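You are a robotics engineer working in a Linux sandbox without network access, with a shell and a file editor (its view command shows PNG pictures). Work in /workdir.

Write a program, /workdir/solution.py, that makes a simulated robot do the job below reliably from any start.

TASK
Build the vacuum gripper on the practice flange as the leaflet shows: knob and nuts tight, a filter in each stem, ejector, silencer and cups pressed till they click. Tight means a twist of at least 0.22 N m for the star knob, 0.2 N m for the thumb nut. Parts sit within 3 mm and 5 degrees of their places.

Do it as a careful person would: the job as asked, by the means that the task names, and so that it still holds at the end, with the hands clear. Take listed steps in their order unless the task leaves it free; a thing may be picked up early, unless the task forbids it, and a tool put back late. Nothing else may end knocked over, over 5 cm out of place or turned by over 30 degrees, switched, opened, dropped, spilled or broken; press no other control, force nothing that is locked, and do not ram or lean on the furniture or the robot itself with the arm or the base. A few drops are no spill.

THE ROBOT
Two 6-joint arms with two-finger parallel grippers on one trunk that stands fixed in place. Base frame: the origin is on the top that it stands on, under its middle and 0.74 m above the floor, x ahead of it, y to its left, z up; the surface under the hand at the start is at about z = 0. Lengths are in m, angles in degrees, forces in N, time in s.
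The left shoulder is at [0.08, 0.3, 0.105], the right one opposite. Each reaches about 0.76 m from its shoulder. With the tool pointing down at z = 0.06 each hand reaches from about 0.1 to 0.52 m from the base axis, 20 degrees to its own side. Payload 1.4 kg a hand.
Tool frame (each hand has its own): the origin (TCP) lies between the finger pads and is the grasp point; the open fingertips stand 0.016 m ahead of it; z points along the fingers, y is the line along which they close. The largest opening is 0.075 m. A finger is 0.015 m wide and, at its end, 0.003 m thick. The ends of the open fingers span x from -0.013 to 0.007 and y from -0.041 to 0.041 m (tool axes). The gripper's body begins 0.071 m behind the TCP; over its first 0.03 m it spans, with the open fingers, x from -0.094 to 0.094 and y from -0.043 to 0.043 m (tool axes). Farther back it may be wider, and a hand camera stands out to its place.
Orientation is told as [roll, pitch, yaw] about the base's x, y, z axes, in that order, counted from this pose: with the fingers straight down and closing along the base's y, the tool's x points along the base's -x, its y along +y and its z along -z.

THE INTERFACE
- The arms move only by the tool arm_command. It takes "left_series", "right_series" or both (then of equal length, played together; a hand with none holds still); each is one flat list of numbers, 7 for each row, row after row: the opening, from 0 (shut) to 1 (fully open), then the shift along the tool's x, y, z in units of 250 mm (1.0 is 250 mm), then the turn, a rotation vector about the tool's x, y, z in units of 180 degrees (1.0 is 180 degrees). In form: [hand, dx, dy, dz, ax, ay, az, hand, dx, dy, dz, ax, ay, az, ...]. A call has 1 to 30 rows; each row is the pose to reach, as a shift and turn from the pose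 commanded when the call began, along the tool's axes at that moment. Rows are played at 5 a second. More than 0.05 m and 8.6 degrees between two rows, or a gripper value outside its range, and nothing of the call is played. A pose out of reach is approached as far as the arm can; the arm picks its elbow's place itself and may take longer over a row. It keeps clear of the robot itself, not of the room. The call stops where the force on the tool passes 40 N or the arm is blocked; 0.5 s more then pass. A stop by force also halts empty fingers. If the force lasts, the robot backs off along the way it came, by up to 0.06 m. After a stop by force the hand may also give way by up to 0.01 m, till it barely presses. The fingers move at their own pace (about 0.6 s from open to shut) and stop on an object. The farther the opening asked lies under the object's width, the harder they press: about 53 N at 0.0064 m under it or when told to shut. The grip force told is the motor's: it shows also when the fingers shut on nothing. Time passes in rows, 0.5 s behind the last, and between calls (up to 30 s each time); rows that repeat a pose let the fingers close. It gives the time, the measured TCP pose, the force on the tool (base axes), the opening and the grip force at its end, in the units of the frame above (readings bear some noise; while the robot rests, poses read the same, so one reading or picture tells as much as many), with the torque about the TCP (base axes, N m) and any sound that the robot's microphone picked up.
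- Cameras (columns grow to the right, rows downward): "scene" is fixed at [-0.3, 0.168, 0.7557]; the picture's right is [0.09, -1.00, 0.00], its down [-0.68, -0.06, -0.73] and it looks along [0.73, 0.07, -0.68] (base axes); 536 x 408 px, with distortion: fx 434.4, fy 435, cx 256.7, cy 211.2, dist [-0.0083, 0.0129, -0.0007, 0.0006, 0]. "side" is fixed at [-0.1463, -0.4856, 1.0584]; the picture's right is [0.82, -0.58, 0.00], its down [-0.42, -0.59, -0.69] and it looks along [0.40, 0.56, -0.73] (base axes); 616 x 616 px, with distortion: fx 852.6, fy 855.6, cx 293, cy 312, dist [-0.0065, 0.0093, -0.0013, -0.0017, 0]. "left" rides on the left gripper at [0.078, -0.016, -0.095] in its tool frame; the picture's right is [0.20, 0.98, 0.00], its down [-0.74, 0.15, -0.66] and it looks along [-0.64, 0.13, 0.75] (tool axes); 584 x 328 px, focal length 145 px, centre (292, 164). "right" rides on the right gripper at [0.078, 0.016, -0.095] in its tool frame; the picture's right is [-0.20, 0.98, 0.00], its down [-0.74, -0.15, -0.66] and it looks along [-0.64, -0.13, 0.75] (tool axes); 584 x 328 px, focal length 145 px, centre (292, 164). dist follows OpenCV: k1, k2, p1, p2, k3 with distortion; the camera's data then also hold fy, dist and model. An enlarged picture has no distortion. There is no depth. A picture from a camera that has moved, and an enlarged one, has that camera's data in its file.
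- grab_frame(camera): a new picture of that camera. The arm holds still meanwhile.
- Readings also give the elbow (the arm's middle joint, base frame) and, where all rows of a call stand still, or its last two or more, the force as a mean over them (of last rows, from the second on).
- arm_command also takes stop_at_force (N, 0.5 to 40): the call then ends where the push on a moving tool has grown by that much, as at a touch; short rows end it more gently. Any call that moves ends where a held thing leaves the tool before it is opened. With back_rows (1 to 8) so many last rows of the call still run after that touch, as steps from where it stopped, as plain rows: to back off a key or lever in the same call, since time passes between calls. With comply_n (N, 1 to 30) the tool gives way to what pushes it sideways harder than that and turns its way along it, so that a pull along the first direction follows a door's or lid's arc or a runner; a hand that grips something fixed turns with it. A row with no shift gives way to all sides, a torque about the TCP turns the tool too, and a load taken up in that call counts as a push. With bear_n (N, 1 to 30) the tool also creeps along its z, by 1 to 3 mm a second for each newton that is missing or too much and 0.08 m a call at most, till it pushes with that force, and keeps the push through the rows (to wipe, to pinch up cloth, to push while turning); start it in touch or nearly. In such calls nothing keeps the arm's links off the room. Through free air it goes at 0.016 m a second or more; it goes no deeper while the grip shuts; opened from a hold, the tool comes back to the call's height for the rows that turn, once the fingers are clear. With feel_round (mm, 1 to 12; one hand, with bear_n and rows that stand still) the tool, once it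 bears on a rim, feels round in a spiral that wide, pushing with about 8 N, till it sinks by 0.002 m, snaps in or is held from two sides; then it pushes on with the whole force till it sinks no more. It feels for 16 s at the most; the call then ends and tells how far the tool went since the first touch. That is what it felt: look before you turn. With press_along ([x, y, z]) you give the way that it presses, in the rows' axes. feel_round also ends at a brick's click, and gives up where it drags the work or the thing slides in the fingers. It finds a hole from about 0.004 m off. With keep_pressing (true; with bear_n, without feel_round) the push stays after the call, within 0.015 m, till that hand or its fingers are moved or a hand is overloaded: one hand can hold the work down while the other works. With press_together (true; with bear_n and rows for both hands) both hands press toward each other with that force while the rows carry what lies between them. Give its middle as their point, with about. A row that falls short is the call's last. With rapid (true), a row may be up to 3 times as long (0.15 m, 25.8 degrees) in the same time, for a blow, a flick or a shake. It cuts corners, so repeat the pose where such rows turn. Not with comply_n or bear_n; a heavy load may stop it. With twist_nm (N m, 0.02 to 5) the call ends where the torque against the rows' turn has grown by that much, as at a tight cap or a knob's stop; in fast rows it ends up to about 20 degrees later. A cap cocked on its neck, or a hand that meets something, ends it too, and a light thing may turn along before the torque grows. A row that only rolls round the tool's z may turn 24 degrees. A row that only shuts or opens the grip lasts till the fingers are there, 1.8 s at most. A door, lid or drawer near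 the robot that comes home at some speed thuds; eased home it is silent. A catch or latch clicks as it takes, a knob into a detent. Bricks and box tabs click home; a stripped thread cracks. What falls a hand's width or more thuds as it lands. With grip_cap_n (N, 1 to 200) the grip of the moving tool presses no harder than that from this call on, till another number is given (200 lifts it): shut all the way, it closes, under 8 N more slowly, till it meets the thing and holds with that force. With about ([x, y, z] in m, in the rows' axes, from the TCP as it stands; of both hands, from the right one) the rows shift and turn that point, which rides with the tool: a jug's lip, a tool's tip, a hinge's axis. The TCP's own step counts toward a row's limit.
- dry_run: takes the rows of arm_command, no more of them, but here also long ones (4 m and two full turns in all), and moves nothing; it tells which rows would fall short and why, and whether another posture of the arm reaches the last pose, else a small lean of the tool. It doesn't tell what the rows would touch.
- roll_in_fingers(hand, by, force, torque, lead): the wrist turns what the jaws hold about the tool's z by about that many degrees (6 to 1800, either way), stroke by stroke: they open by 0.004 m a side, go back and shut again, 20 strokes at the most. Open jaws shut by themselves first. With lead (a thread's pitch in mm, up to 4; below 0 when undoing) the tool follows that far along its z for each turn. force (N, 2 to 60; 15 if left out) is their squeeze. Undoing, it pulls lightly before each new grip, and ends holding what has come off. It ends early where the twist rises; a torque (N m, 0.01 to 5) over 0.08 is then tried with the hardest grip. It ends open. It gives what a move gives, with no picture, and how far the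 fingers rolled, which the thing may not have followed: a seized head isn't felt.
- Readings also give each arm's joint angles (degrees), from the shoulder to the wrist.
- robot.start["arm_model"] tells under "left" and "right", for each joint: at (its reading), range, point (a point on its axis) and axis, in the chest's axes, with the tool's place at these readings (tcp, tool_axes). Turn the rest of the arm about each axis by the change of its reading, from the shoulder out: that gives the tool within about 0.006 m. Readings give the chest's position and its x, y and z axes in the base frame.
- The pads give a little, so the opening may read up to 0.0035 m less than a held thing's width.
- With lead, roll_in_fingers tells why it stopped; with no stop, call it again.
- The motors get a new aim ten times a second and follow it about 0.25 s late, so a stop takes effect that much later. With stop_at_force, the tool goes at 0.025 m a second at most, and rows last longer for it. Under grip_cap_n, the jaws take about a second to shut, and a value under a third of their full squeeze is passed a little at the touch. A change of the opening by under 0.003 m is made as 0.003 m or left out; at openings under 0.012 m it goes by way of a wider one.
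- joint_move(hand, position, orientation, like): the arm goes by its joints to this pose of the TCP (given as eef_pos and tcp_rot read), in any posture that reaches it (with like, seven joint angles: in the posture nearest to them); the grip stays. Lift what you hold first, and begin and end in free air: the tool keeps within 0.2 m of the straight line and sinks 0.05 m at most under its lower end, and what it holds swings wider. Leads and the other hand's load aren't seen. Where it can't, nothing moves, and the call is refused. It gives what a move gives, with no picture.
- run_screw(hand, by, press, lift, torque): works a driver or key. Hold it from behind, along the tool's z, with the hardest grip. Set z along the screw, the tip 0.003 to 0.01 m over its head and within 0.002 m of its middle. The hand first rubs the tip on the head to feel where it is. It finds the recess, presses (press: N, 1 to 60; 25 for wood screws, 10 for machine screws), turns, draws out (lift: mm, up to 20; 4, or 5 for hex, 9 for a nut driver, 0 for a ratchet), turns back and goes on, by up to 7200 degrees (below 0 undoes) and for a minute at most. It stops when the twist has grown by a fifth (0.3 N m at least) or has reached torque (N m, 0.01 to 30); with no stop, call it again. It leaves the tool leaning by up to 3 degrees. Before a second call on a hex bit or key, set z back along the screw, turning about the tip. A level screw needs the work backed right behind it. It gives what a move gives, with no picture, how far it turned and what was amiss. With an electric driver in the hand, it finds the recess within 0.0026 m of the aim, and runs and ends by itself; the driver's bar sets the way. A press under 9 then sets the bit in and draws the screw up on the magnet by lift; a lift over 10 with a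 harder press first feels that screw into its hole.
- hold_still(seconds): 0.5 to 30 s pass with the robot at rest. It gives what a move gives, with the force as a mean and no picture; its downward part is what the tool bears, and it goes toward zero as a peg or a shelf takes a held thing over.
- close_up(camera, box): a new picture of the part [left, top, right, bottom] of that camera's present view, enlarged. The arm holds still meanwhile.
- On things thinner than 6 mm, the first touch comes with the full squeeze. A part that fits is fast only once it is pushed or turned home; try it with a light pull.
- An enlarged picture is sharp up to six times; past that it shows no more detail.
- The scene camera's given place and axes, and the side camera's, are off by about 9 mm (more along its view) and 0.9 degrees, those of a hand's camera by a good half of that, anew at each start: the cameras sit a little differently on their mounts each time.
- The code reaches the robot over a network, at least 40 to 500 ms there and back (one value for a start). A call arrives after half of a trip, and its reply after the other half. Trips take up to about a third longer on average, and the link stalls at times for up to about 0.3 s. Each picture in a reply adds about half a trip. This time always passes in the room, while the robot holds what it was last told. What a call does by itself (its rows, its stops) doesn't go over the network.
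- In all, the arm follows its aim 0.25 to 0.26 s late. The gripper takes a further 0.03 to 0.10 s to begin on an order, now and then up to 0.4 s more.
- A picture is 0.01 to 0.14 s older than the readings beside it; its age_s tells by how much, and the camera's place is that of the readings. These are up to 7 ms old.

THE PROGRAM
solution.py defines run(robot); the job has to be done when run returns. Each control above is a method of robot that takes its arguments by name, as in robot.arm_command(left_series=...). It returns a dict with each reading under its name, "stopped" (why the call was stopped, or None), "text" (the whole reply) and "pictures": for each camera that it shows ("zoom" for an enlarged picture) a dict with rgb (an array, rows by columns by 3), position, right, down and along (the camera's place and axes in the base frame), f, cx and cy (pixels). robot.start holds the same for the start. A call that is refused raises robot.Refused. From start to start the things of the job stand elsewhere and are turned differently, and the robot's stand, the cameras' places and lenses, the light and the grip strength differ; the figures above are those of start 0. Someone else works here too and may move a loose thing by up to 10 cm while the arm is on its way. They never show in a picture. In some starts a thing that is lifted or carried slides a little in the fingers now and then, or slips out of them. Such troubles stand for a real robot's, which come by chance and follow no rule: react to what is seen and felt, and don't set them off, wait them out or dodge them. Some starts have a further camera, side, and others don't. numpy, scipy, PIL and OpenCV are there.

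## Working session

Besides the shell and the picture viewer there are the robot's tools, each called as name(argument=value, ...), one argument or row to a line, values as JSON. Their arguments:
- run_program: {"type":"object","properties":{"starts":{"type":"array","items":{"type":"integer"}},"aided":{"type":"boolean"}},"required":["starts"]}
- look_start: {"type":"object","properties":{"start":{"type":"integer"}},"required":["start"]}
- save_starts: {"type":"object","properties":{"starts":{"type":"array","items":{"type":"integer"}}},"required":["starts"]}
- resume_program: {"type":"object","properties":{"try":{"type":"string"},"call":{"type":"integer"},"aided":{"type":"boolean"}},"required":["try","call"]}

Start 0 reads:
clock: 0.0
left_eef_pos: [0.3977, 0.2965, 0.1008]
left_tcp_rot: [-0.3, 1.2, 0.0]
left_wrist_force: [-1.3, -0.6, 0.6]
left_wrist_torque: [0.01, 0.01, 0.0]
left_gripper_width: 0.0749
left_gripper_force: 0.0
left_joint angles: [0.4, 25.7, 0.0, 78.7, 76.8, 89.7, 0.4]
left_elbow: [0.1939, 0.2988, 0.3434]
right_eef_pos: [0.3874, -0.221, 0.1188]
right_tcp_rot: [-0.2, 2.1, -0.1]
right_wrist_force: [-0.1, 0.2, 0.2]
right_wrist_torque: [-0.02, 0.0, -0.02]
right_gripper_width: 0.0749
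right_gripper_force: 0.2
right_joint angles: [11.9, 26.2, 0.0, 74.0, 81.8, 89.8, 12.0]
right_elbow: [0.194, -0.2719, 0.3419]
chest position: [-0.0002, -0.0001, 0.105]
chest axes: [[1.0, 0.0, 0.0], [0.0, 1.0, 0.0], [0.0, 0.0, 1.0]]
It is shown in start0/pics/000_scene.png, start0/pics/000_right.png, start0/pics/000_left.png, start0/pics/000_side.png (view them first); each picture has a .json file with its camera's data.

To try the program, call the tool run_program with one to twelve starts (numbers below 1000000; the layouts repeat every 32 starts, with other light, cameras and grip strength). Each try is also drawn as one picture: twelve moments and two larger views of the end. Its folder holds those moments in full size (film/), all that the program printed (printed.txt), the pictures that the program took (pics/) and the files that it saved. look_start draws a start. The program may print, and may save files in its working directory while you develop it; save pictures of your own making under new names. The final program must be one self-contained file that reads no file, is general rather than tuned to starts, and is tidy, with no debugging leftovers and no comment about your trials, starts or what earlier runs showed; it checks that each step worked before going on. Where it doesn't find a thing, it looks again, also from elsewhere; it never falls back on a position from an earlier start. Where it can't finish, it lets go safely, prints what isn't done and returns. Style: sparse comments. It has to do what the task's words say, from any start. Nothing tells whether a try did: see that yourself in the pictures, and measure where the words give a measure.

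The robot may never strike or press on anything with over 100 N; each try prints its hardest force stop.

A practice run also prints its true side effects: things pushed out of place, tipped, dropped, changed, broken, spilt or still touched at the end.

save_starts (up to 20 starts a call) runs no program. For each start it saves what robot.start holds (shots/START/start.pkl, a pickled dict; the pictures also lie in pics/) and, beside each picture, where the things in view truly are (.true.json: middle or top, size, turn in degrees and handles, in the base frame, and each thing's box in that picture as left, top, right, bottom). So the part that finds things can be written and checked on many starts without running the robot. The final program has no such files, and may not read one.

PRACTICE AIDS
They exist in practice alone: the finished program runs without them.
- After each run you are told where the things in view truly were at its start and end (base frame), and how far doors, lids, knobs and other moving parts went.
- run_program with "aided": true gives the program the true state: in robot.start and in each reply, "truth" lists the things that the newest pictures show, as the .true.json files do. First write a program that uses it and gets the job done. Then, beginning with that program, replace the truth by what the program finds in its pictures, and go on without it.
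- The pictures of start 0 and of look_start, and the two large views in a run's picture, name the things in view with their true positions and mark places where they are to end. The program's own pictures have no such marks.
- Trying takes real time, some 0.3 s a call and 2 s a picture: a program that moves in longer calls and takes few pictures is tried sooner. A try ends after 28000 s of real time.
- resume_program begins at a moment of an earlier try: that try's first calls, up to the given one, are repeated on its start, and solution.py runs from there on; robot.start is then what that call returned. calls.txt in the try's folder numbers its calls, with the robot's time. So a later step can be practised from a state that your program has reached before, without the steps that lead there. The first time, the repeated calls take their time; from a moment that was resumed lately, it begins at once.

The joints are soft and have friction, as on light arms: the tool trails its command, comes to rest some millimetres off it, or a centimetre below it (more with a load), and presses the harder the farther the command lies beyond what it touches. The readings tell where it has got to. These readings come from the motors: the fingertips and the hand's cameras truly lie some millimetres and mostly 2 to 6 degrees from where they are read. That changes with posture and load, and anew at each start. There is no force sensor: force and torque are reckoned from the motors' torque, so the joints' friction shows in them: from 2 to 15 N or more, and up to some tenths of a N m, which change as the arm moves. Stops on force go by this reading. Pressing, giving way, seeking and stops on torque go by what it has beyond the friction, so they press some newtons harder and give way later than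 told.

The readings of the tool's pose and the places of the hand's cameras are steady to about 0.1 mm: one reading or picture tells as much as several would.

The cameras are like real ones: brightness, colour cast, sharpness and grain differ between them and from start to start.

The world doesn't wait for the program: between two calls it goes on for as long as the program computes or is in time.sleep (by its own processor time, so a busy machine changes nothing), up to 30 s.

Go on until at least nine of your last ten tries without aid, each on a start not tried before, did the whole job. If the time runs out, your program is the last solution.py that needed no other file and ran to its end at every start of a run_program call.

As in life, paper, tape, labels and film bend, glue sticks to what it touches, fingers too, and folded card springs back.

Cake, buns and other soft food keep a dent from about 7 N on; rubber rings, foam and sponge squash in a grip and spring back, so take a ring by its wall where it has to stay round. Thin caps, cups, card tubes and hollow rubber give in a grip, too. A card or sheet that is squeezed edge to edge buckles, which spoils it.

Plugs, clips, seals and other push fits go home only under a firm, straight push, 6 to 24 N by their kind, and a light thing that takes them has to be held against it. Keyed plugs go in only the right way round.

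```bash
cd /workdir; ls -laR . | head -100; nproc; free -g; python3 -c "import cv2, scipy, numpy; print(cv2.__version__, scipy.__version__, numpy.__version__)"; pip list 2>/dev/null
```

```text
.:
total 16
drwxr-xr-x  4 agent agent 4096 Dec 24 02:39 .
drwxr-xr-x 22 root  root  4096 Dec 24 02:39 ..
drwxr-xr-x  2 agent agent 4096 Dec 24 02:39 pics
drwxr-xr-x  3 agent agent 4096 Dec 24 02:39 start0

./pics:
total 8
drwxr-xr-x 2 agent agent 4096 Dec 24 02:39 .
drwxr-xr-x 4 agent agent 4096 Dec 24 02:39 ..

./start0:
total 12
drwxr-xr-x 3 agent agent 4096 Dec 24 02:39 .
drwxr-xr-x 4 agent agent 4096 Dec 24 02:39 ..
drwxr-xr-x 2 agent agent 4096 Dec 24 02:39 pics

./start0/pics:
total 1424
drwxr-xr-x 2 agent agent   4096 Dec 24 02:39 .
drwxr-xr-x 3 agent agent   4096 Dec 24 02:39 ..
-rw-r--r-- 1 agent agent    197 Jan  1  1970 000_left.json
-rw-r--r-- 1 agent agent 284930 Jan  1  1970 000_left.png
-rw-r--r-- 1 agent agent    200 Jan  1  1970 000_right.json
-rw-r--r-- 1 agent agent 312143 Jan  1  1970 000_right.png
-rw-r--r-- 1 agent agent    273 Jan  1  1970 000_scene.json
-rw-r--r-- 1 agent agent 341396 Jan  1  1970 000_scene.png
-rw-r--r-- 1 agent agent    279 Jan  1  1970 000_side.json
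-rw-r--r-- 1 agent agent 484918 Jan  1  1970 000_side.png
2
               total        used        free      shared  buff/cache   available
Mem:               3           0           3           0           0           3
Swap:              0           0           0
4.12.0 1.16.1 2.3.5
```

View /workdir/start0/pics/000_scene.png

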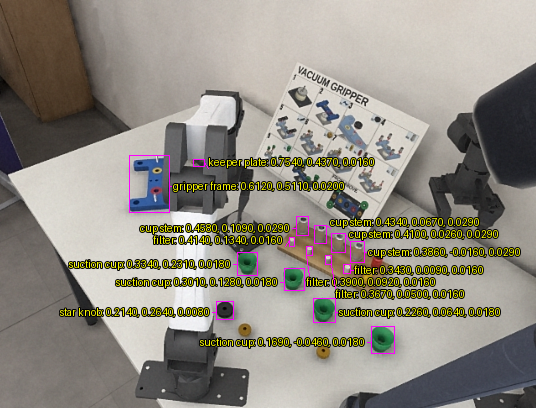

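View /workdir/start0/pics/000_side.png

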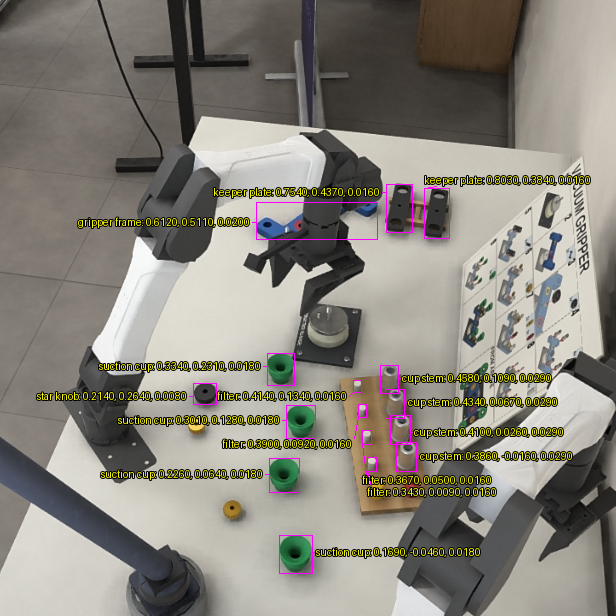

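View /workdir/start0/pics/000_left.png

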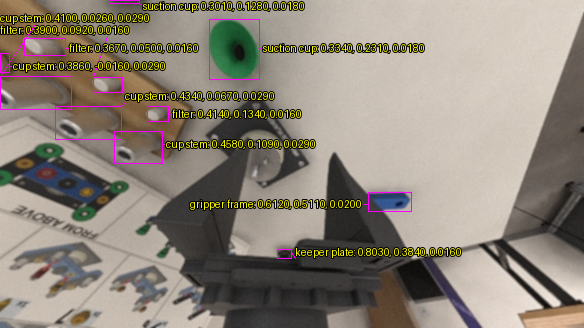

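View /workdir/start0/pics/000_right.png

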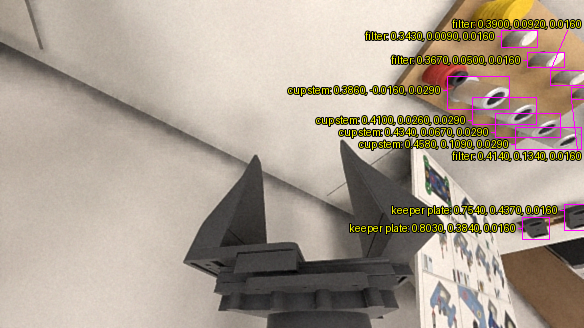

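```bash
cd /workdir; cat start0/pics/*.json; cat > solution.py <<'E'
import numpy as np, pickle
from PIL import Image
def run(robot):
    s = robot.start
    for k,v in s.items():
        if k!='pictures': print(k, v)
    for n,(cam,box) in enumerate([('scene',[250,55,440,225]),('scene',[270,70,350,135]),('scene',[330,85,420,160]),('scene',[255,105,335,170]),('scene',[315,125,405,195]),('scene',[250,140,330,205]),('scene',[300,160,390,230]),
        ('scene',[270,205,400,305]),('scene',[115,140,215,225]),('side',[280,290,380,380]),('side',[370,165,470,255]),('side',[335,355,455,520]),('side',[170,370,270,450])]):
        r = robot.close_up(camera=cam, box=box)
        print(r['text'])
        print({k:(v if k!='rgb' else v.shape) for k,v in r['pictures']['zoom'].items()})
E
```

```text
{"position": [0.3212, 0.2799, 0.1978], "right": [-0.202, 0.9794, -0.0001], "down": [0.7533, 0.1554, 0.6391], "along": [0.6259, 0.129, -0.7691], "f": 145.2, "cx": 292.0, "cy": 164.0, "age_s": 0.025}{"position": [0.3133, -0.2041, 0.2172], "right": [0.2056, 0.9785, -0.0117], "down": [0.762, -0.1526, 0.6294], "along": [0.6141, -0.1383, -0.7771], "f": 145.2, "cx": 292.0, "cy": 164.0, "age_s": 0.028}{"position": [-0.3, 0.168, 0.7557], "right": [0.0939, -0.9956, 0.0], "down": [-0.6762, -0.0638, -0.734], "along": [0.7307, 0.0689, -0.6792], "f": 434.4, "cx": 256.7, "cy": 211.2, "fy": 435.0, "dist": [-0.0083, 0.0129, -0.0007, 0.0006, 0], "model": "radial", "age_s": 0.074}{"position": [-0.1463, -0.4856, 1.0584], "right": [0.8175, -0.576, 0.0], "down": [-0.4177, -0.5928, -0.6886], "along": [0.3966, 0.5629, -0.7252], "f": 852.6, "cx": 293.0, "cy": 312.0, "fy": 855.6, "dist": [-0.0065, 0.0093, -0.0013, -0.0017, 0], "model": "radial", "age_s": 0.085}
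```

run_program(
  starts=[0],
  aided=true,
)

```text
start 0: the program ran to its end; ended at 3 s after 13 calls; force stops 0; side effects: none; picture: runs/001_start0/film.png
truly, at the start (base frame, m): gripper frame middle [0.612, 0.511, 0.02], turned -167.0 degrees; cup stem middle [0.458, 0.109, 0.029], turned -120.0 degrees; filter middle [0.414, 0.134, 0.016], turned -120.0 degrees; cup stem middle [0.434, 0.067, 0.029], turned -120.0 degrees; filter middle [0.39, 0.092, 0.016], turned -120.0 degrees; cup stem middle [0.41, 0.026, 0.029], turned -120.0 degrees; filter middle [0.367, 0.05, 0.016], turned -120.0 degrees; cup stem middle [0.386, -0.016, 0.029], turned -120.0 degrees; filter middle [0.343, 0.009, 0.016], turned -120.0 degrees; keeper plate middle [0.754, 0.437, 0.016], turned -47.0 degrees; keeper plate middle [0.803, 0.384, 0.016], turned -47.0 degrees; star knob middle [0.214, 0.264, 0.008], turned -124.0 degrees; suction cup middle [0.334, 0.231, 0.018], turned -146.0 degrees; suction cup middle [0.301, 0.128, 0.018], turned -155.0 degrees; suction cup middle [0.226, 0.064, 0.018], turned -155.0 degrees; suction cup middle [0.169, -0.046, 0.018], turned -143.0 degrees
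truly, at the end (base frame, m): gripper frame middle [0.612, 0.511, 0.02], turned -167.0 degrees; cup stem middle [0.458, 0.109, 0.029], turned -120.0 degrees; filter middle [0.414, 0.134, 0.016], turned -120.0 degrees; cup stem middle [0.434, 0.067, 0.029], turned -120.0 degrees; filter middle [0.39, 0.092, 0.016], turned -120.0 degrees; cup stem middle [0.41, 0.026, 0.029], turned -120.0 degrees; filter middle [0.367, 0.05, 0.016], turned -120.0 degrees; cup stem middle [0.386, -0.016, 0.029], turned -120.0 degrees; filter middle [0.343, 0.009, 0.016], turned -120.0 degrees; keeper plate middle [0.754, 0.437, 0.016], turned -47.0 degrees; keeper plate middle [0.803, 0.384, 0.016], turned -47.0 degrees; star knob middle [0.214, 0.264, 0.008], turned -124.0 degrees; suction cup middle [0.334, 0.231, 0.018], turned -146.0 degrees; suction cup middle [0.301, 0.128, 0.018], turned -155.0 degrees; suction cup middle [0.226, 0.064, 0.018], turned -155.0 degrees; suction cup middle [0.169, -0.046, 0.018], turned -143.0 degrees
'cy': 502.4, 'age_s': 0.091, 'rgb': (408, 536, 3)}
6.29 times; it has an f, cx and cy of its own
{'position': array([-0.3   ,  0.168 ,  0.7557]), 'right': array([ 0.0939, -0.9956,  0.    ]), 'down': array([-0.6762, -0.0638, -0.734 ]), 'along': array([ 0.7307,  0.0689, -0.6792]), 'f': 2733.7, 'cx': 58.4, 'cy': 447.4, 'age_s': 0.082, 'rgb': (408, 536, 3)}
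5.84 times; it has an f, cx and cy of its own
{'position': array([-0.3   ,  0.168 ,  0.7557]), 'right': array([ 0.0939, -0.9956,  0.    ]), 'down': array([-0.6762, -0.0638, -0.734 ]), 'along': array([ 0.7307,  0.0689, -0.6792]), 'f': 2536.7, 'cx': -247.8, 'cy': 298.4, 'age_s': 0.063, 'rgb': (408, 536, 3)}
4.08 times; it has an f, cx and cy of its own
{'position': array([-0.3   ,  0.168 ,  0.7557]), 'right': array([ 0.0939, -0.9956,  0.    ]), 'down': array([-0.6762, -0.0638, -0.734 ]), 'along': array([ 0.7307,  0.0689, -0.6792]), 'f': 1774.2, 'cx': -52.0, 'cy': 25.3, 'age_s': 0.064, 'rgb': (408, 536, 3)}
4.81 times; it has an f, cx and cy of its own
{'position': array([-0.3   ,  0.168 ,  0.7557]), 'right': array([ 0.0939, -0.9956,  0.    ]), 'down': array([-0.6762, -0.0638, -0.734 ]), 'along': array([ 0.7307,  0.0689, -0.6792]), 'f': 2088.1, 'cx': 709.1, 'cy': 341.7, 'age_s': 0.055, 'rgb': (408, 536, 3)}
6.16 times; it has an f, cx and cy of its own
{'position': array([-0.1463, -0.4856,  1.0584]), 'right': array([ 0.8175, -0.576 ,  0.    ]), 'down': array([-0.4177, -0.5928, -0.6886]), 'along': array([ 0.3966,  0.5629, -0.7252]), 'f': 5250.6, 'cx': 79.7, 'cy': 166.7, 'age_s': 0.048, 'rgb': (616, 616, 3)}
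6.15 times; it has an f, cx and cy of its own
{'position': array([-0.1463, -0.4856,  1.0584]), 'right': array([ 0.8175, -0.576 ,  0.    ]), 'down': array([-0.4177, -0.5928, -0.6886]), 'along': array([ 0.3966,  0.5629, -0.7252]), 'f': 5241.7, 'cx': -473.5, 'cy': 932.8, 'age_s': 0.039, 'rgb': (616, 616, 3)}
3.74 times; it has an f, cx and cy of its own
{'position': array([-0.1463, -0.4856,  1.0584]), 'right': array([ 0.8175, -0.576 ,  0.    ]), 'down': array([-0.4177, -0.5928, -0.6886]), 'along': array([ 0.3966,  0.5629, -0.7252]), 'f': 3186.2, 'cx': -74.2, 'cy': -160.4, 'age_s': 0.096, 'rgb': (616, 616, 3)}
6.16 times; it has an f, cx and cy of its own
{'position': array([-0.1463, -0.4856,  1.0584]), 'right': array([ 0.8175, -0.576 ,  0.    ]), 'down': array([-0.4177, -0.5928, -0.6886]), 'along': array([ 0.3966,  0.5629, -0.7252]), 'f': 5250.6, 'cx': 757.1, 'cy': -293.9, 'age_s': 0.097, 'rgb': (616, 616, 3)}
```

save_starts(
  starts=[0,1,2,3,4,5,6,7,8,9,10,11,12,13,14,15,16,17,18,19],
)

```text
shots/0: start.pkl, pics/000_scene.true.json, pics/000_right.true.json, pics/000_left.true.json, pics/000_side.true.json
shots/1: start.pkl, pics/000_scene.true.json, pics/000_right.true.json, pics/000_left.true.json, pics/000_side.true.json
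shots/2: start.pkl, pics/000_scene.true.json, pics/000_right.true.json, pics/000_left.true.json, pics/000_side.true.json
shots/3: start.pkl, pics/000_scene.true.json, pics/000_right.true.json, pics/000_left.true.json, pics/000_side.true.json
shots/4: start.pkl, pics/000_scene.true.json, pics/000_right.true.json, pics/000_left.true.json, pics/000_side.true.json
shots/5: start.pkl, pics/000_scene.true.json, pics/000_right.true.json, pics/000_left.true.json, pics/000_side.true.json
shots/6: start.pkl, pics/000_scene.true.json, pics/000_right.true.json, pics/000_left.true.json, pics/000_side.true.json
shots/7: start.pkl, pics/000_scene.true.json, pics/000_right.true.json, pics/000_left.true.json, pics/000_side.true.json
shots/8: start.pkl, pics/000_scene.true.json, pics/000_right.true.json, pics/000_left.true.json, pics/000_side.true.json
shots/9: start.pkl, pics/000_scene.true.json, pics/000_right.true.json, pics/000_left.true.json, pics/000_side.true.json
shots/10: start.pkl, pics/000_scene.true.json, pics/000_right.true.json, pics/000_left.true.json, pics/000_side.true.json
shots/11: start.pkl, pics/000_scene.true.json, pics/000_right.true.json, pics/000_left.true.json, pics/000_side.true.json
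shots/12: start.pkl, pics/000_scene.true.json, pics/000_right.true.json, pics/000_left.true.json, pics/000_side.true.json
shots/13: start.pkl, pics/000_scene.true.json, pics/000_right.true.json, pics/000_left.true.json, pics/000_side.true.json
shots/14: start.pkl, pics/000_scene.true.json, pics/000_right.true.json, pics/000_left.true.json, pics/000_side.true.json
shots/15: start.pkl, pics/000_scene.true.json, pics/000_right.true.json, pics/000_left.true.json, pics/000_side.true.json
shots/16: start.pkl, pics/000_scene.true.json, pics/000_right.true.json, pics/000_left.true.json, pics/000_side.true.json
shots/17: start.pkl, pics/000_scene.true.json, pics/000_right.true.json, pics/000_left.true.json, pics/000_side.true.json
shots/18: start.pkl, pics/000_scene.true.json, pics/000_right.true.json, pics/000_left.true.json, pics/000_side.true.json
shots/19: start.pkl, pics/000_scene.true.json, pics/000_right.true.json, pics/000_left.true.json, pics/000_side.true.json
```

```bash
cd /workdir; ls -R runs/001_start0; cat runs/001_start0/calls.txt; head -c 9000 runs/001_start0/printed.txt; echo; cat shots/0/pics/000_side.true.json
```

```text
runs/001_start0:
calls.txt
film
film.png
pics
printed.txt
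solution.py

runs/001_start0/film:
00_0s.png
01_0s.png
02_0s.png
03_0s.png
04_0s.png
05_0s.png
06_3s.png
07_3s.png
08_3s.png
09_3s.png
10_3s.png
11_3s.png

runs/001_start0/pics:
000_left.json
000_left.png
000_right.json
000_right.png
000_scene.json
000_scene.png
000_side.json
000_side.png
001_zoom.json
001_zoom.png
002_zoom.json
002_zoom.png
003_zoom.json
003_zoom.png
004_zoom.json
004_zoom.png
005_zoom.json
005_zoom.png
006_zoom.json
006_zoom.png
007_zoom.json
007_zoom.png
008_zoom.json
008_zoom.png
009_zoom.json
009_zoom.png
010_zoom.json
010_zoom.png
011_zoom.json
011_zoom.png
012_zoom.json
012_zoom.png
013_zoom.json
013_zoom.png
1 0.1 s close_up
2 0.3 s close_up
3 0.5 s close_up
4 0.7 s close_up
5 0.9 s close_up
6 1.1 s close_up
7 1.2 s close_up
8 1.4 s close_up
9 1.6 s close_up
10 1.8 s close_up
11 2.0 s close_up
12 2.2 s close_up
13 2.4 s close_up
stopped None
text clock: 0.0
left_eef_pos: [0.3977, 0.2965, 0.1008]
left_tcp_rot: [-0.3, 1.2, 0.0]
left_wrist_force: [-1.3, -0.6, 0.6]
left_wrist_torque: [0.01, 0.01, 0.0]
left_gripper_width: 0.0749
left_gripper_force: 0.0
left_joint angles: [0.4, 25.7, 0.0, 78.7, 76.8, 89.7, 0.4]
left_elbow: [0.1939, 0.2988, 0.3434]
right_eef_pos: [0.3874, -0.221, 0.1188]
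right_tcp_rot: [-0.2, 2.1, -0.1]
right_wrist_force: [-0.1, 0.2, 0.2]
right_wrist_torque: [-0.02, 0.0, -0.02]
right_gripper_width: 0.0749
right_gripper_force: 0.2
right_joint angles: [11.9, 26.2, 0.0, 74.0, 81.8, 89.8, 12.0]
right_elbow: [0.194, -0.2719, 0.3419]
chest position: [-0.0002, -0.0001, 0.105]
chest axes: [[1.0, 0.0, 0.0], [0.0, 1.0, 0.0], [0.0, 0.0, 1.0]]
clock 0.0
left_eef_pos [0.3977, 0.2965, 0.1008]
left_tcp_rot [-0.3, 1.2, 0.0]
left_wrist_force [-1.3, -0.6, 0.6]
left_wrist_torque [0.01, 0.01, 0.0]
left_gripper_width 0.0749
left_gripper_force 0.0
left_joint angles [0.4, 25.7, 0.0, 78.7, 76.8, 89.7, 0.4]
left_elbow [0.1939, 0.2988, 0.3434]
right_eef_pos [0.3874, -0.221, 0.1188]
right_tcp_rot [-0.2, 2.1, -0.1]
right_wrist_force [-0.1, 0.2, 0.2]
right_wrist_torque [-0.02, 0.0, -0.02]
right_gripper_width 0.0749
right_gripper_force 0.2
right_joint angles [11.9, 26.2, 0.0, 74.0, 81.8, 89.8, 12.0]
right_elbow [0.194, -0.2719, 0.3419]
chest position [-0.0002, -0.0001, 0.105]
chest axes [[1.0, 0.0, 0.0], [0.0, 1.0, 0.0], [0.0, 0.0, 1.0]]
truth [{'name': 'gripper frame', 'centre': [0.612, 0.511, 0.02], 'size': [0.208, 0.136, 0.04], 'yaw': -167.0, 'tilt': 0, 'foot_top_z': [0.0, 0.04]}, {'name': 'cup stem', 'centre': [0.458, 0.109, 0.029], 'size': [0.028, 0.028, 0.05], 'yaw': -120.0, 'tilt': 0, 'foot_top_z': [0.004, 0.054]}, {'name': 'filter', 'centre': [0.414, 0.134, 0.016], 'size': [0.012, 0.012, 0.024], 'yaw': -120.0, 'tilt': 0, 'foot_top_z': [0.004, 0.028]}, {'name': 'cup stem', 'centre': [0.434, 0.067, 0.029], 'size': [0.028, 0.028, 0.05], 'yaw': -120.0, 'tilt': 0, 'foot_top_z': [0.004, 0.054]}, {'name': 'filter', 'centre': [0.39, 0.092, 0.016], 'size': [0.012, 0.012, 0.024], 'yaw': -120.0, 'tilt': 0, 'foot_top_z': [0.004, 0.028]}, {'name': 'cup stem', 'centre': [0.41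, 0.026, 0.029], 'size': [0.028, 0.028, 0.05], 'yaw': -120.0, 'tilt': 0, 'foot_top_z': [0.004, 0.054]}, {'name': 'filter', 'centre': [0.367, 0.05, 0.016], 'size': [0.012, 0.012, 0.024], 'yaw': -120.0, 'tilt': 0, 'foot_top_z': [0.004, 0.028]}, {'name': 'cup stem', 'centre': [0.386, -0.016, 0.029], 'size': [0.028, 0.028, 0.05], 'yaw': -120.0, 'tilt': 0, 'foot_top_z': [0.004, 0.054]}, {'name': 'filter', 'centre': [0.343, 0.009, 0.016], 'size': [0.012, 0.012, 0.024], 'yaw': -120.0, 'tilt': 0, 'foot_top_z': [0.004, 0.028]}, {'name': 'keeper plate', 'centre': [0.754, 0.437, 0.016], 'size': [0.034, 0.136, 0.008], 'yaw': -47.0, 'tilt': 0, 'foot_top_z': [0.012, 0.02]}, {'name': 'keeper plate', 'centre': [0.803, 0.384, 0.016], 'size': [0.034, 0.136, 0.008], 'yaw': -47.0, 'tilt': 0, 'foot_top_z': [0.012, 0.02]}, {'name': 'star knob', 'centre': [0.214, 0.264, 0.008], 'size': [0.036, 0.036, 0.016], 'yaw': -124.0, 'tilt': 0, 'foot_top_z': [0.0, 0.016]}, {'name': 'suction cup', 'centre': [0.334, 0.231, 0.018], 'size': [0.041, 0.041, 0.035], 'yaw': -146.0, 'tilt': 0, 'foot_top_z': [0.0, 0.035]}, {'name': 'suction cup', 'centre': [0.301, 0.128, 0.018], 'size': [0.041, 0.041, 0.035], 'yaw': -155.0, 'tilt': 0, 'foot_top_z': [0.0, 0.035]}, {'name': 'suction cup', 'centre': [0.226, 0.064, 0.018], 'size': [0.041, 0.041, 0.035], 'yaw': -155.0, 'tilt': 0, 'foot_top_z': [0.0, 0.035]}, {'name': 'suction cup', 'centre': [0.169, -0.046, 0.018], 'size': [0.041, 0.041, 0.035], 'yaw': -143.0, 'tilt': 0, 'foot_top_z': [0.0, 0.035]}]
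arm_model {'left': {'at': [0.43, 25.7, 0.0, 78.7, 76.82, 89.74, 0.42], 'range': [[-148.0, 173.0], [-88.0, 118.0], [0.0, 0.0], [2.0, 175.0], [-88.0, 88.0], [2.0, 178.0], [-118.0, 118.0]], 'point': [[0.06, 0.3, -0.0409], [0.08, 0.2998, 0.0], [0.08, 0.2998, 0.0], [0.1945, 0.299, 0.2379], [0.4467, 0.297, 0.2351], [0.4846, 0.2968, 0.1603], [0.4444, 0.2969, 0.1258]], 'axis': [[0.0, 0.0, -1.0], [0.0076, 1.0, 0.0], [0.0, 0.0, 0.0], [0.0076, 1.0, 0.0], [0.0076, 1.0, 0.0], [0.9997, -0.0076, -0.0213], [0.0213, 0.0044, 0.9998]], 'slides': [False, False, False, False, False, False, False], 'tcp': [0.3976, 0.2964, -0.0042], 'tool_axes': [[-0.9998, 0.0002, 0.0213], [0.0001, 1.0, -0.0044], [-0.0213, -0.0044, -0.9998]]}, 'right': {'at': [11.92, 26.24, 0.0, 73.98, 81.85, 89.79, 12.04], 'range': [[-148.0, 173.0], [-88.0, 118.0], [0.0, 0.0], [2.0, 175.0], [-88.0, 88.0], [2.0, 178.0], [-118.0, 118.0]], 'point': [[0.06, -0.3, -0.0409], [0.0796, -0.2958, 0.0], [0.0796, -0.2958, 0.0], [0.1938, -0.2717, 0.2368], [0.4401, -0.2198, 0.2524], [0.4761, -0.2122, 0.177], [0.4362, -0.2205, 0.1432]], 'axis': [[0.0, 0.0, 1.0], [-0.2065, 0.9785, 0.0], [0.0, 0.0, 0.0], [-0.2065, 0.9785, 0.0], [-0.2065, 0.9785, 0.0], [-0.9778, -0.2063, 0.0361], [-0.0361, -0.0038, -0.9993]], 'slides': [False, False, False, False, False, False, False], 'tcp': [0.3875, -0.2209, 0.0139], 'tool_axes': [[-0.9993, 0.0022, 0.036], [0.0021, 1.0, -0.0039], [-0.0361, -0.0038, -0.9993]]}}
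2.40 times; it has an f, cx and cy of its own
{'position': array([-0.3   ,  0.168 ,  0.7557]), 'right': array([ 0.0939, -0.9956,  0.    ]), 'down': array([-0.6762, -0.0638, -0.734 ]), 'along': array([ 0.7307,  0.0689, -0.6792]), 'f': 1044.6, 'cx': 55.5, 'cy': 374.9, 'age_s': 0.061, 'rgb': (408, 536, 3)}
6.29 times; it has an f, cx and cy of its own
{'position': array([-0.3   ,  0.168 ,  0.7557]), 'right': array([ 0.0939, -0.9956,  0.    ]), 'down': array([-0.6762, -0.0638, -0.734 ]), 'along': array([ 0.7307,  0.0689, -0.6792]), 'f': 2733.7, 'cx': -67.3, 'cy': 886.9, 'age_s': 0.052, 'rgb': (408, 536, 3)}
5.45 times; it has an f, cx and cy of its own
{'position': array([-0.3   ,  0.168 ,  0.7557]), 'right': array([ 0.0939, -0.9956,  0.    ]), 'down': array([-0.6762, -0.0638, -0.734 ]), 'along': array([ 0.7307,  0.0689, -0.6792]), 'f': 2369.0, 'cx': -377.2, 'cy': 687.1, 'age_s': 0.043, 'rgb': (408, 536, 3)}
6.29 times; it has an f, cx and cy of its own
{'position': array([-0.3   ,  0.168 ,  0.7557]), 'right': array([ 0.0939, -0.9956,  0.    ]), 'down': array([-0.6762, -0.0638, -0.734 ]), 'along': array([ 0.7307,  0.0689, -0.6792]), 'f': 2733.7, 'cx': 27.0, 'cy': 667.2, 'age_s': 0.1, 'rgb': (408, 536, 3)}
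5.84 times; it has an f, cx and cy of its own
{'position': array([-0.3   ,  0.168 ,  0.7557]), 'right': array([ 0.0939, -0.9956,  0.    ]), 'down': array([-0.6762, -0.0638, -0.734 ]), 'along': array([ 0.7307,  0.0689, -0.6792]), 'f': 2536.7, 'cx': -335.3, 'cy': 502.4, 'age_s': 0.091, 'rgb': (408, 536, 3)}
6.29 times; it has an f, cx and cy of its own
{'position': array([-0.3   ,  0.168 ,  0.7557]), 'right': array([ 0.0939, -0.9956,  0.    ]), 'down': array([-0.6762, -0.0638, -0.734 ]), 'along': array([ 0.7307,  0.0689, -0.6792]), 'f': 2733.7, 'cx': 58.4, 'cy': 447.4, 'age_s': 0.082, 'rgb': (408, 536, 3)}
5.84 times; it has an f, cx and cy of its own
{'position': array([-0.3   ,  0.168 ,  0.7557]), 'right': array([ 0.0939, -0.9956,  0.    ]), 'down': array([-0.6762, -0.0638, -0.734 ]), 'along': array([ 0.7307,  0.0689, -0.6792]), 'f': 2536.7, 'cx': -247.8, 'cy': 298.4, 'age_s': 0.063, 'rgb': (408, 536, 3)}
4.08 times; it has an f, cx and cy of its own
{'position': array([-0.3   ,  0.168 ,  0.7557]), 'right': array([ 0.0939, -0.9956,  0.    ]), 'down': array([-0.6762, -0.0638, -0.734 ]), 'along': array([ 0.7307,  0.0689, -0.6792]), 'f': 1774.2, 'cx': -52.0, 'cy': 25.3, 'age_s': 0.064, 'rgb': (408, 536, 3)}
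4.81 times; it has an f, cx and cy of its own
{'position': array([-0.3   ,  0.168 ,  0.7557]), 'right': array([ 0.0939, -0.9956,  0.    ]), 'down': array([-0.6762, -0.0638, -0.734 ]), 'along': array([ 0.7307,  0.0689, -0.6792]), 'f': 2088.1, 'cx': 709.1, 'cy': 341.7, 'age_s': 0.055, 'rgb': (408, 536, 3)}
6.16 times; it has an f, cx and cy of its own
{'position': array([-0.1463, -0.4856,  1.0584]), 'right': array([ 0.8175, -0.576 ,  0.    ]), 'down': array([-0.4177, -0.5928, -0.6886]), 'along': array([ 0.3966,  0.5629, -0.7252]), 'f': 5250.6, 'cx': 79.7, 'cy': 166.7, 'age_s': 0.048, 'rgb': (616, 616, 3)}
6.15 times; it has an f, cx and cy of its own
{'position': array([-0.1463, -0.4856,  1.0584]), 'right': array([ 0.8175, -0.576 ,  0.    ]), 'down': array([-0.4177, -0.5928, -0.6886]), 'along': array([ 0.3966,  0.5629, -0.7252]), 'f': 5241.7, 'cx': -473.5, 'cy': 932.8, 'age_s': 0.039, 'rgb': (616, 616, 3)}
3.74 times; it has an f, cx and cy of its own
{'position': array([-0.1463, -0.4856,  1.0584]), 'right': array([ 0.8175, -0.576 ,  0.    ]), 'down': array([-0.4177, -0.5928, -0.6886]), 'along': array([ 0.3966,  0.5629, -0.7252]), 'f': 3186.2, 'cx': -74.2, 'cy': -160.4, 'age_s': 0.096, 'rgb': (616, 616, 3)}
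6.16 times; it has an f, cx and cy of its own
{'position': array([-0.1463, -0.4856,  1.0584]), 'right': array([ 0.8175, -0.576 ,  0.    ]), 'down': array([-0.4177, -0.5928, -0.6886]), 'along': 
{"time_s": 0.0, "things": [{"name": "gripper frame", "centre": [0.612, 0.511, 0.02], "size": [0.208, 0.136, 0.04], "yaw": -167.0, "tilt": 0, "foot_top_z": [0.0, 0.04], "box": [256, 202, 377, 239]}, {"name": "cup stem", "centre": [0.458, 0.109, 0.029], "size": [0.028, 0.028, 0.05], "yaw": -120.0, "tilt": 0, "foot_top_z": [0.004, 0.054], "box": [380, 365, 398, 393]}, {"name": "filter", "centre": [0.414, 0.134, 0.016], "size": [0.012, 0.012, 0.024], "yaw": -120.0, "tilt": 0, "foot_top_z": [0.004, 0.028], "box": [353, 380, 361, 392]}, {"name": "cup stem", "centre": [0.434, 0.067, 0.029], "size": [0.028, 0.028, 0.05], "yaw": -120.0, "tilt": 0, "foot_top_z": [0.004, 0.054], "box": [385, 389, 404, 418]}, {"name": "filter", "centre": [0.39, 0.092, 0.016], "size": [0.012, 0.012, 0.024], "yaw": -120.0, "tilt": 0, "foot_top_z": [0.004, 0.028], "box": [358, 404, 366, 417]}, {"name": "cup stem", "centre": [0.41, 0.026, 0.029], "size": [0.028, 0.028, 0.05], "yaw": -120.0, "tilt": 0, "foot_top_z": [0.004, 0.054], "box": [390, 415, 410, 444]}, {"name": "filter", "centre": [0.367, 0.05, 0.016], "size": [0.012, 0.012, 0.024], "yaw": -120.0, "tilt": 0, "foot_top_z": [0.004, 0.028], "box": [362, 430, 371, 444]}, {"name": "cup stem", "centre": [0.386, -0.016, 0.029], "size": [0.028, 0.028, 0.05], "yaw": -120.0, "tilt": 0, "foot_top_z": [0.004, 0.054], "box": [396, 442, 416, 471]}, {"name": "filter", "centre": [0.343, 0.009, 0.016], "size": [0.012, 0.012, 0.024], "yaw": -120.0, "tilt": 0, "foot_top_z": [0.004, 0.028], "box": [367, 457, 376, 471]}, {"name": "keeper plate", "centre": [0.754, 0.437, 0.016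], "size": [0.034, 0.136, 0.008], "yaw": -47.0, "tilt": 0, "foot_top_z": [0.012, 0.02], "box": [386, 184, 412, 232]}, {"name": "keeper plate", "centre": [0.803, 0.384, 0.016], "size": [0.034, 0.136, 0.008], "yaw": -47.0, "tilt": 0, "foot_top_z": [0.012, 0.02], "box": [424, 188, 449, 238]}, {"name": "star knob", "centre": [0.214, 0.264, 0.008], "size": [0.036, 0.036, 0.016], "yaw": -124.0, "tilt": 0, "foot_top_z": [0.0, 0.016], "box": [193, 383, 216, 404]}, {"name": "suction cup", "centre": [0.334, 0.231, 0.018], "size": [0.041, 0.041, 0.035], "yaw": -146.0, "tilt": 0, "foot_top_z": [0.0, 0.035], "box": [267, 353, 294, 385]}, {"name": "suction cup", "centre": [0.301, 0.128, 0.018], "size": [0.041, 0.041, 0.035], "yaw": -155.0, "tilt": 0, "foot_top_z": [0.0, 0.035], "box": [286, 405, 315, 438]}, {"name": "suction cup", "centre": [0.226, 0.064, 0.018], "size": [0.041, 0.041, 0.035], "yaw": -155.0, "tilt": 0, "foot_top_z": [0.0, 0.035], "box": [269, 458, 299, 492]}, {"name": "suction cup", "centre": [0.169, -0.046, 0.018], "size": [0.041, 0.041, 0.035], "yaw": -143.0, "tilt": 0, "foot_top_z": [0.0, 0.035], "box": [279, 535, 312, 573]}]}
```

```bash
cd /workdir; mkdir -p v; cat > mont.py <<'E'
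import sys, cv2, numpy as np
def mont(files, out, cols=2, scale=1.0, label=True):
    ims=[cv2.imread(f) if isinstance(f,str) else f for f in files]
    ims=[cv2.resize(i,None,fx=scale,fy=scale,interpolation=cv2.INTER_CUBIC if scale>1 else cv2.INTER_AREA) for i in ims]
    h=max(i.shape[0] for i in ims); w=max(i.shape[1] for i in ims)
    rows=(len(ims)+cols-1)//cols
    M=np.zeros((rows*h,cols*w,3),np.uint8)
    for k,i in enumerate(ims):
        r,c=divmod(k,cols)
        M[r*h:r*h+i.shape[0],c*w:c*w+i.shape[1]]=i
        if label and isinstance(files[k],str):
            cv2.putText(M,files[k].replace('/pics/','/')[-26:],(c*w+3,r*h+12),cv2.FONT_HERSHEY_SIMPLEX,0.4,(0,0,255),1)
    cv2.imwrite(out,M)
if __name__=='__main__':
    mont(sys.argv[4:],sys.argv[1],int(sys.argv[2]),float(sys.argv[3]))
E
P=runs/001_start0/pics; python3 mont.py v/a.png 1 2 $P/001_zoom.png; python3 mont.py v/b.png 3 1 $P/00[2-7]_zoom.png; python3 mont.py v/c.png 3 0.9 $P/00[8-9]_zoom.png $P/01?_zoom.png
```

```text
(no output)
```

View /workdir/v/a.png

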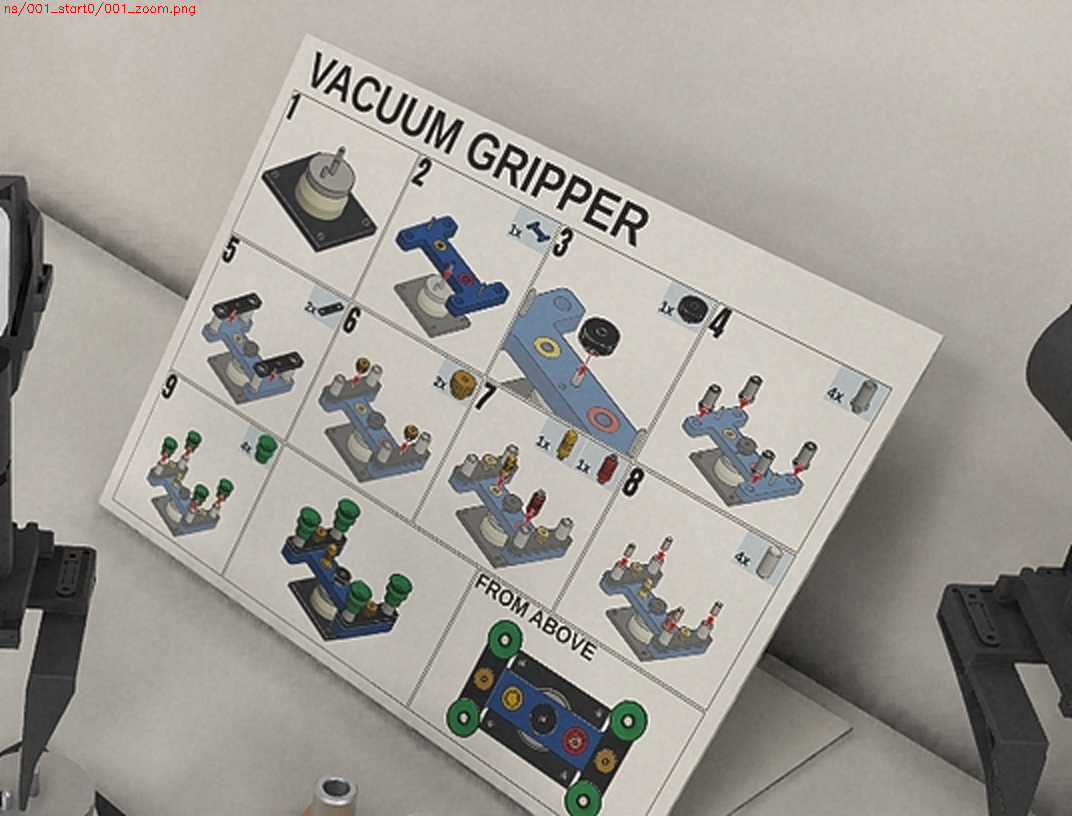

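View /workdir/v/b.png

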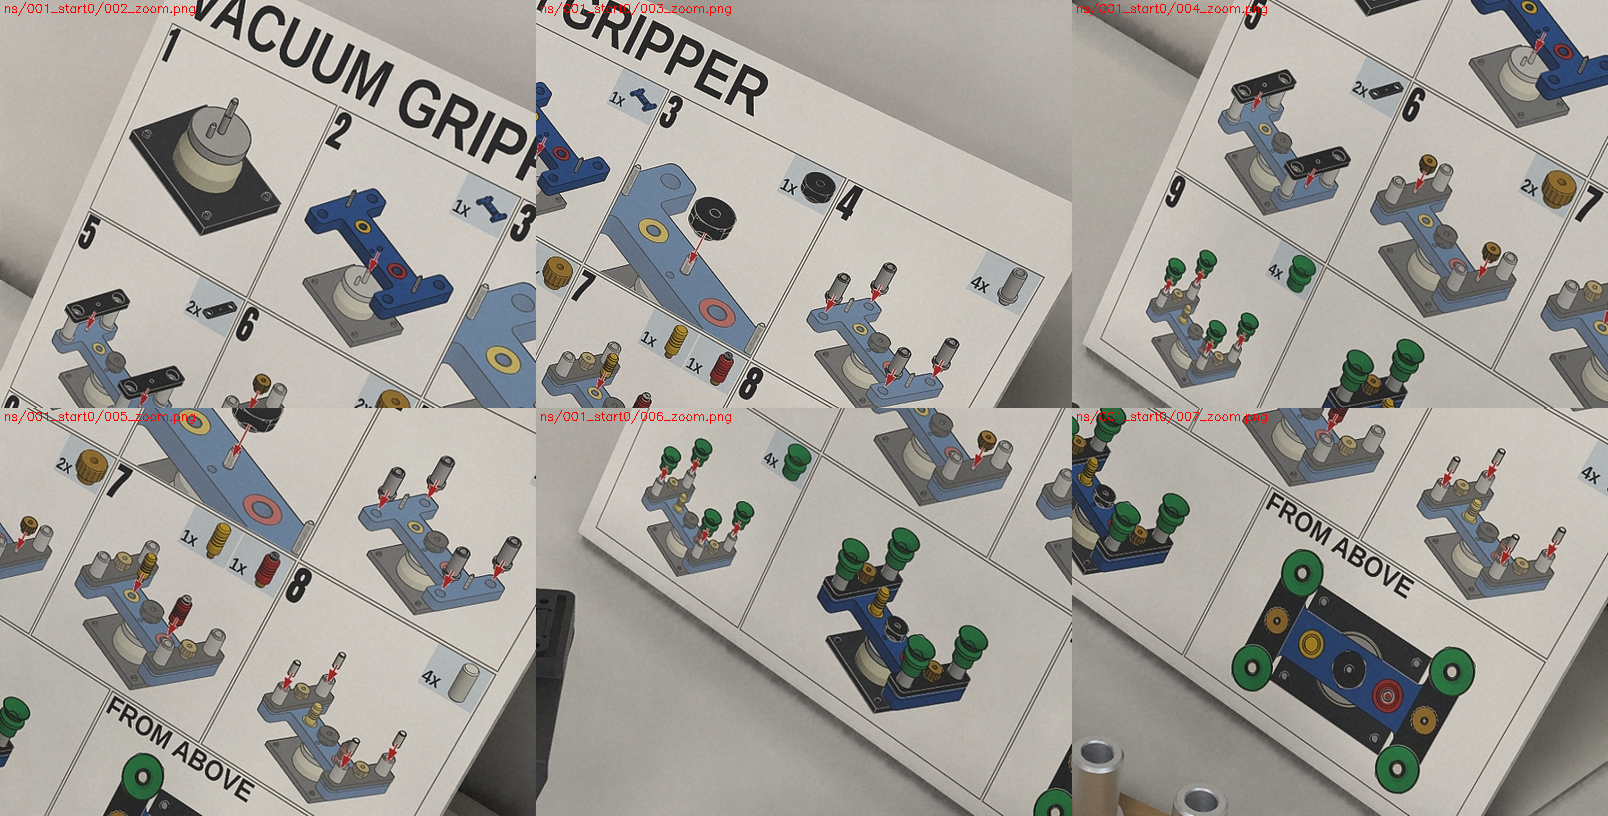

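View /workdir/v/c.png

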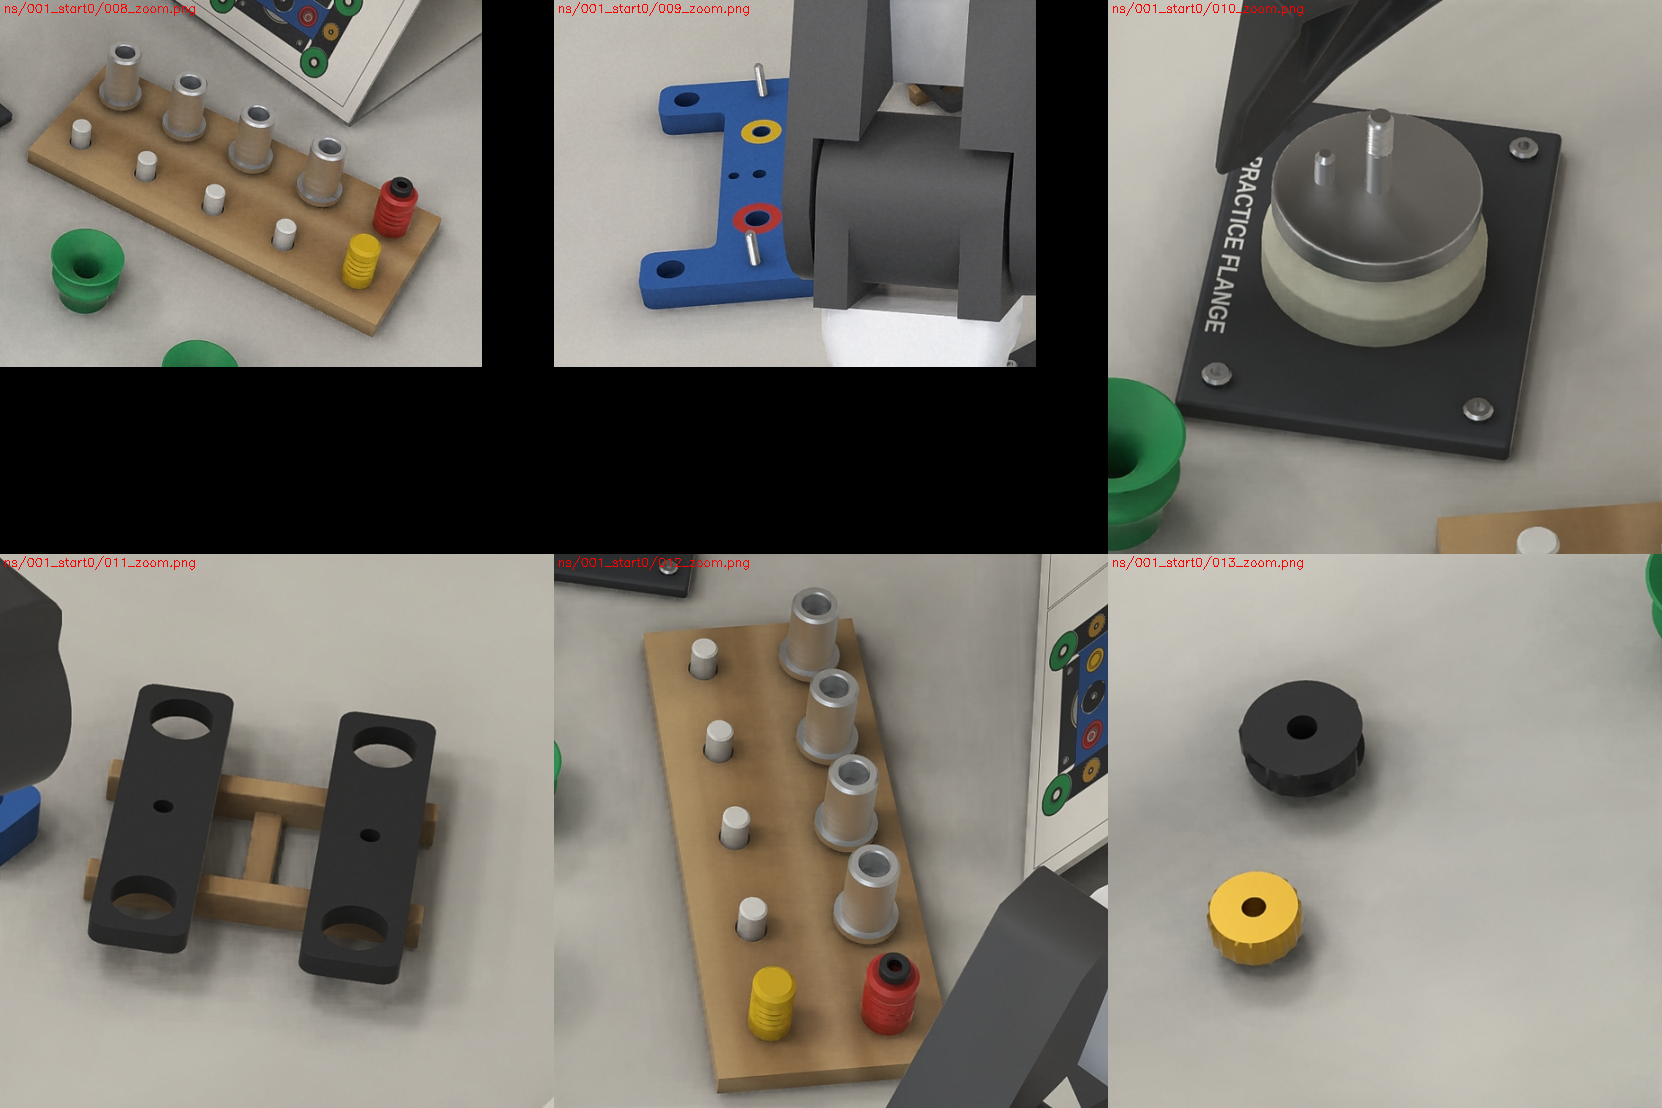

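save_starts(
  starts=[20,21,22,23,24,25,26,27,28,29,30,31],
)

```text
shots/20: start.pkl, pics/000_scene.true.json, pics/000_right.true.json, pics/000_left.true.json, pics/000_side.true.json
shots/21: start.pkl, pics/000_scene.true.json, pics/000_right.true.json, pics/000_left.true.json, pics/000_side.true.json
shots/22: start.pkl, pics/000_scene.true.json, pics/000_right.true.json, pics/000_left.true.json, pics/000_side.true.json
shots/23: start.pkl, pics/000_scene.true.json, pics/000_right.true.json, pics/000_left.true.json, pics/000_side.true.json
shots/24: start.pkl, pics/000_scene.true.json, pics/000_right.true.json, pics/000_left.true.json, pics/000_side.true.json
shots/25: start.pkl, pics/000_scene.true.json, pics/000_right.true.json, pics/000_left.true.json, pics/000_side.true.json
shots/26: start.pkl, pics/000_scene.true.json, pics/000_right.true.json, pics/000_left.true.json, pics/000_side.true.json
shots/27: start.pkl, pics/000_scene.true.json, pics/000_right.true.json, pics/000_left.true.json, pics/000_side.true.json
shots/28: start.pkl, pics/000_scene.true.json, pics/000_right.true.json, pics/000_left.true.json, pics/000_side.true.json
shots/29: start.pkl, pics/000_scene.true.json, pics/000_right.true.json, pics/000_left.true.json, pics/000_side.true.json
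shots/30: start.pkl, pics/000_scene.true.json, pics/000_right.true.json, pics/000_left.true.json, pics/000_side.true.json
shots/31: start.pkl, pics/000_scene.true.json, pics/000_right.true.json, pics/000_left.true.json, pics/000_side.true.json
```

```bash
cd /workdir; ls shots/0/pics; python3 mont.py v/a.png 4 0.9 $(for i in $(seq 0 15); do echo shots/$i/pics/000_scene.png; done); python3 mont.py v/b.png 4 0.9 $(for i in $(seq 16 31); do echo shots/$i/pics/000_scene.png; done); ls shots/*/pics/000_side.png | wc -l
```

```text
000_left.json
000_left.png
000_left.true.json
000_right.json
000_right.png
000_right.true.json
000_scene.json
000_scene.png
000_scene.true.json
000_side.json
000_side.png
000_side.true.json
32
```

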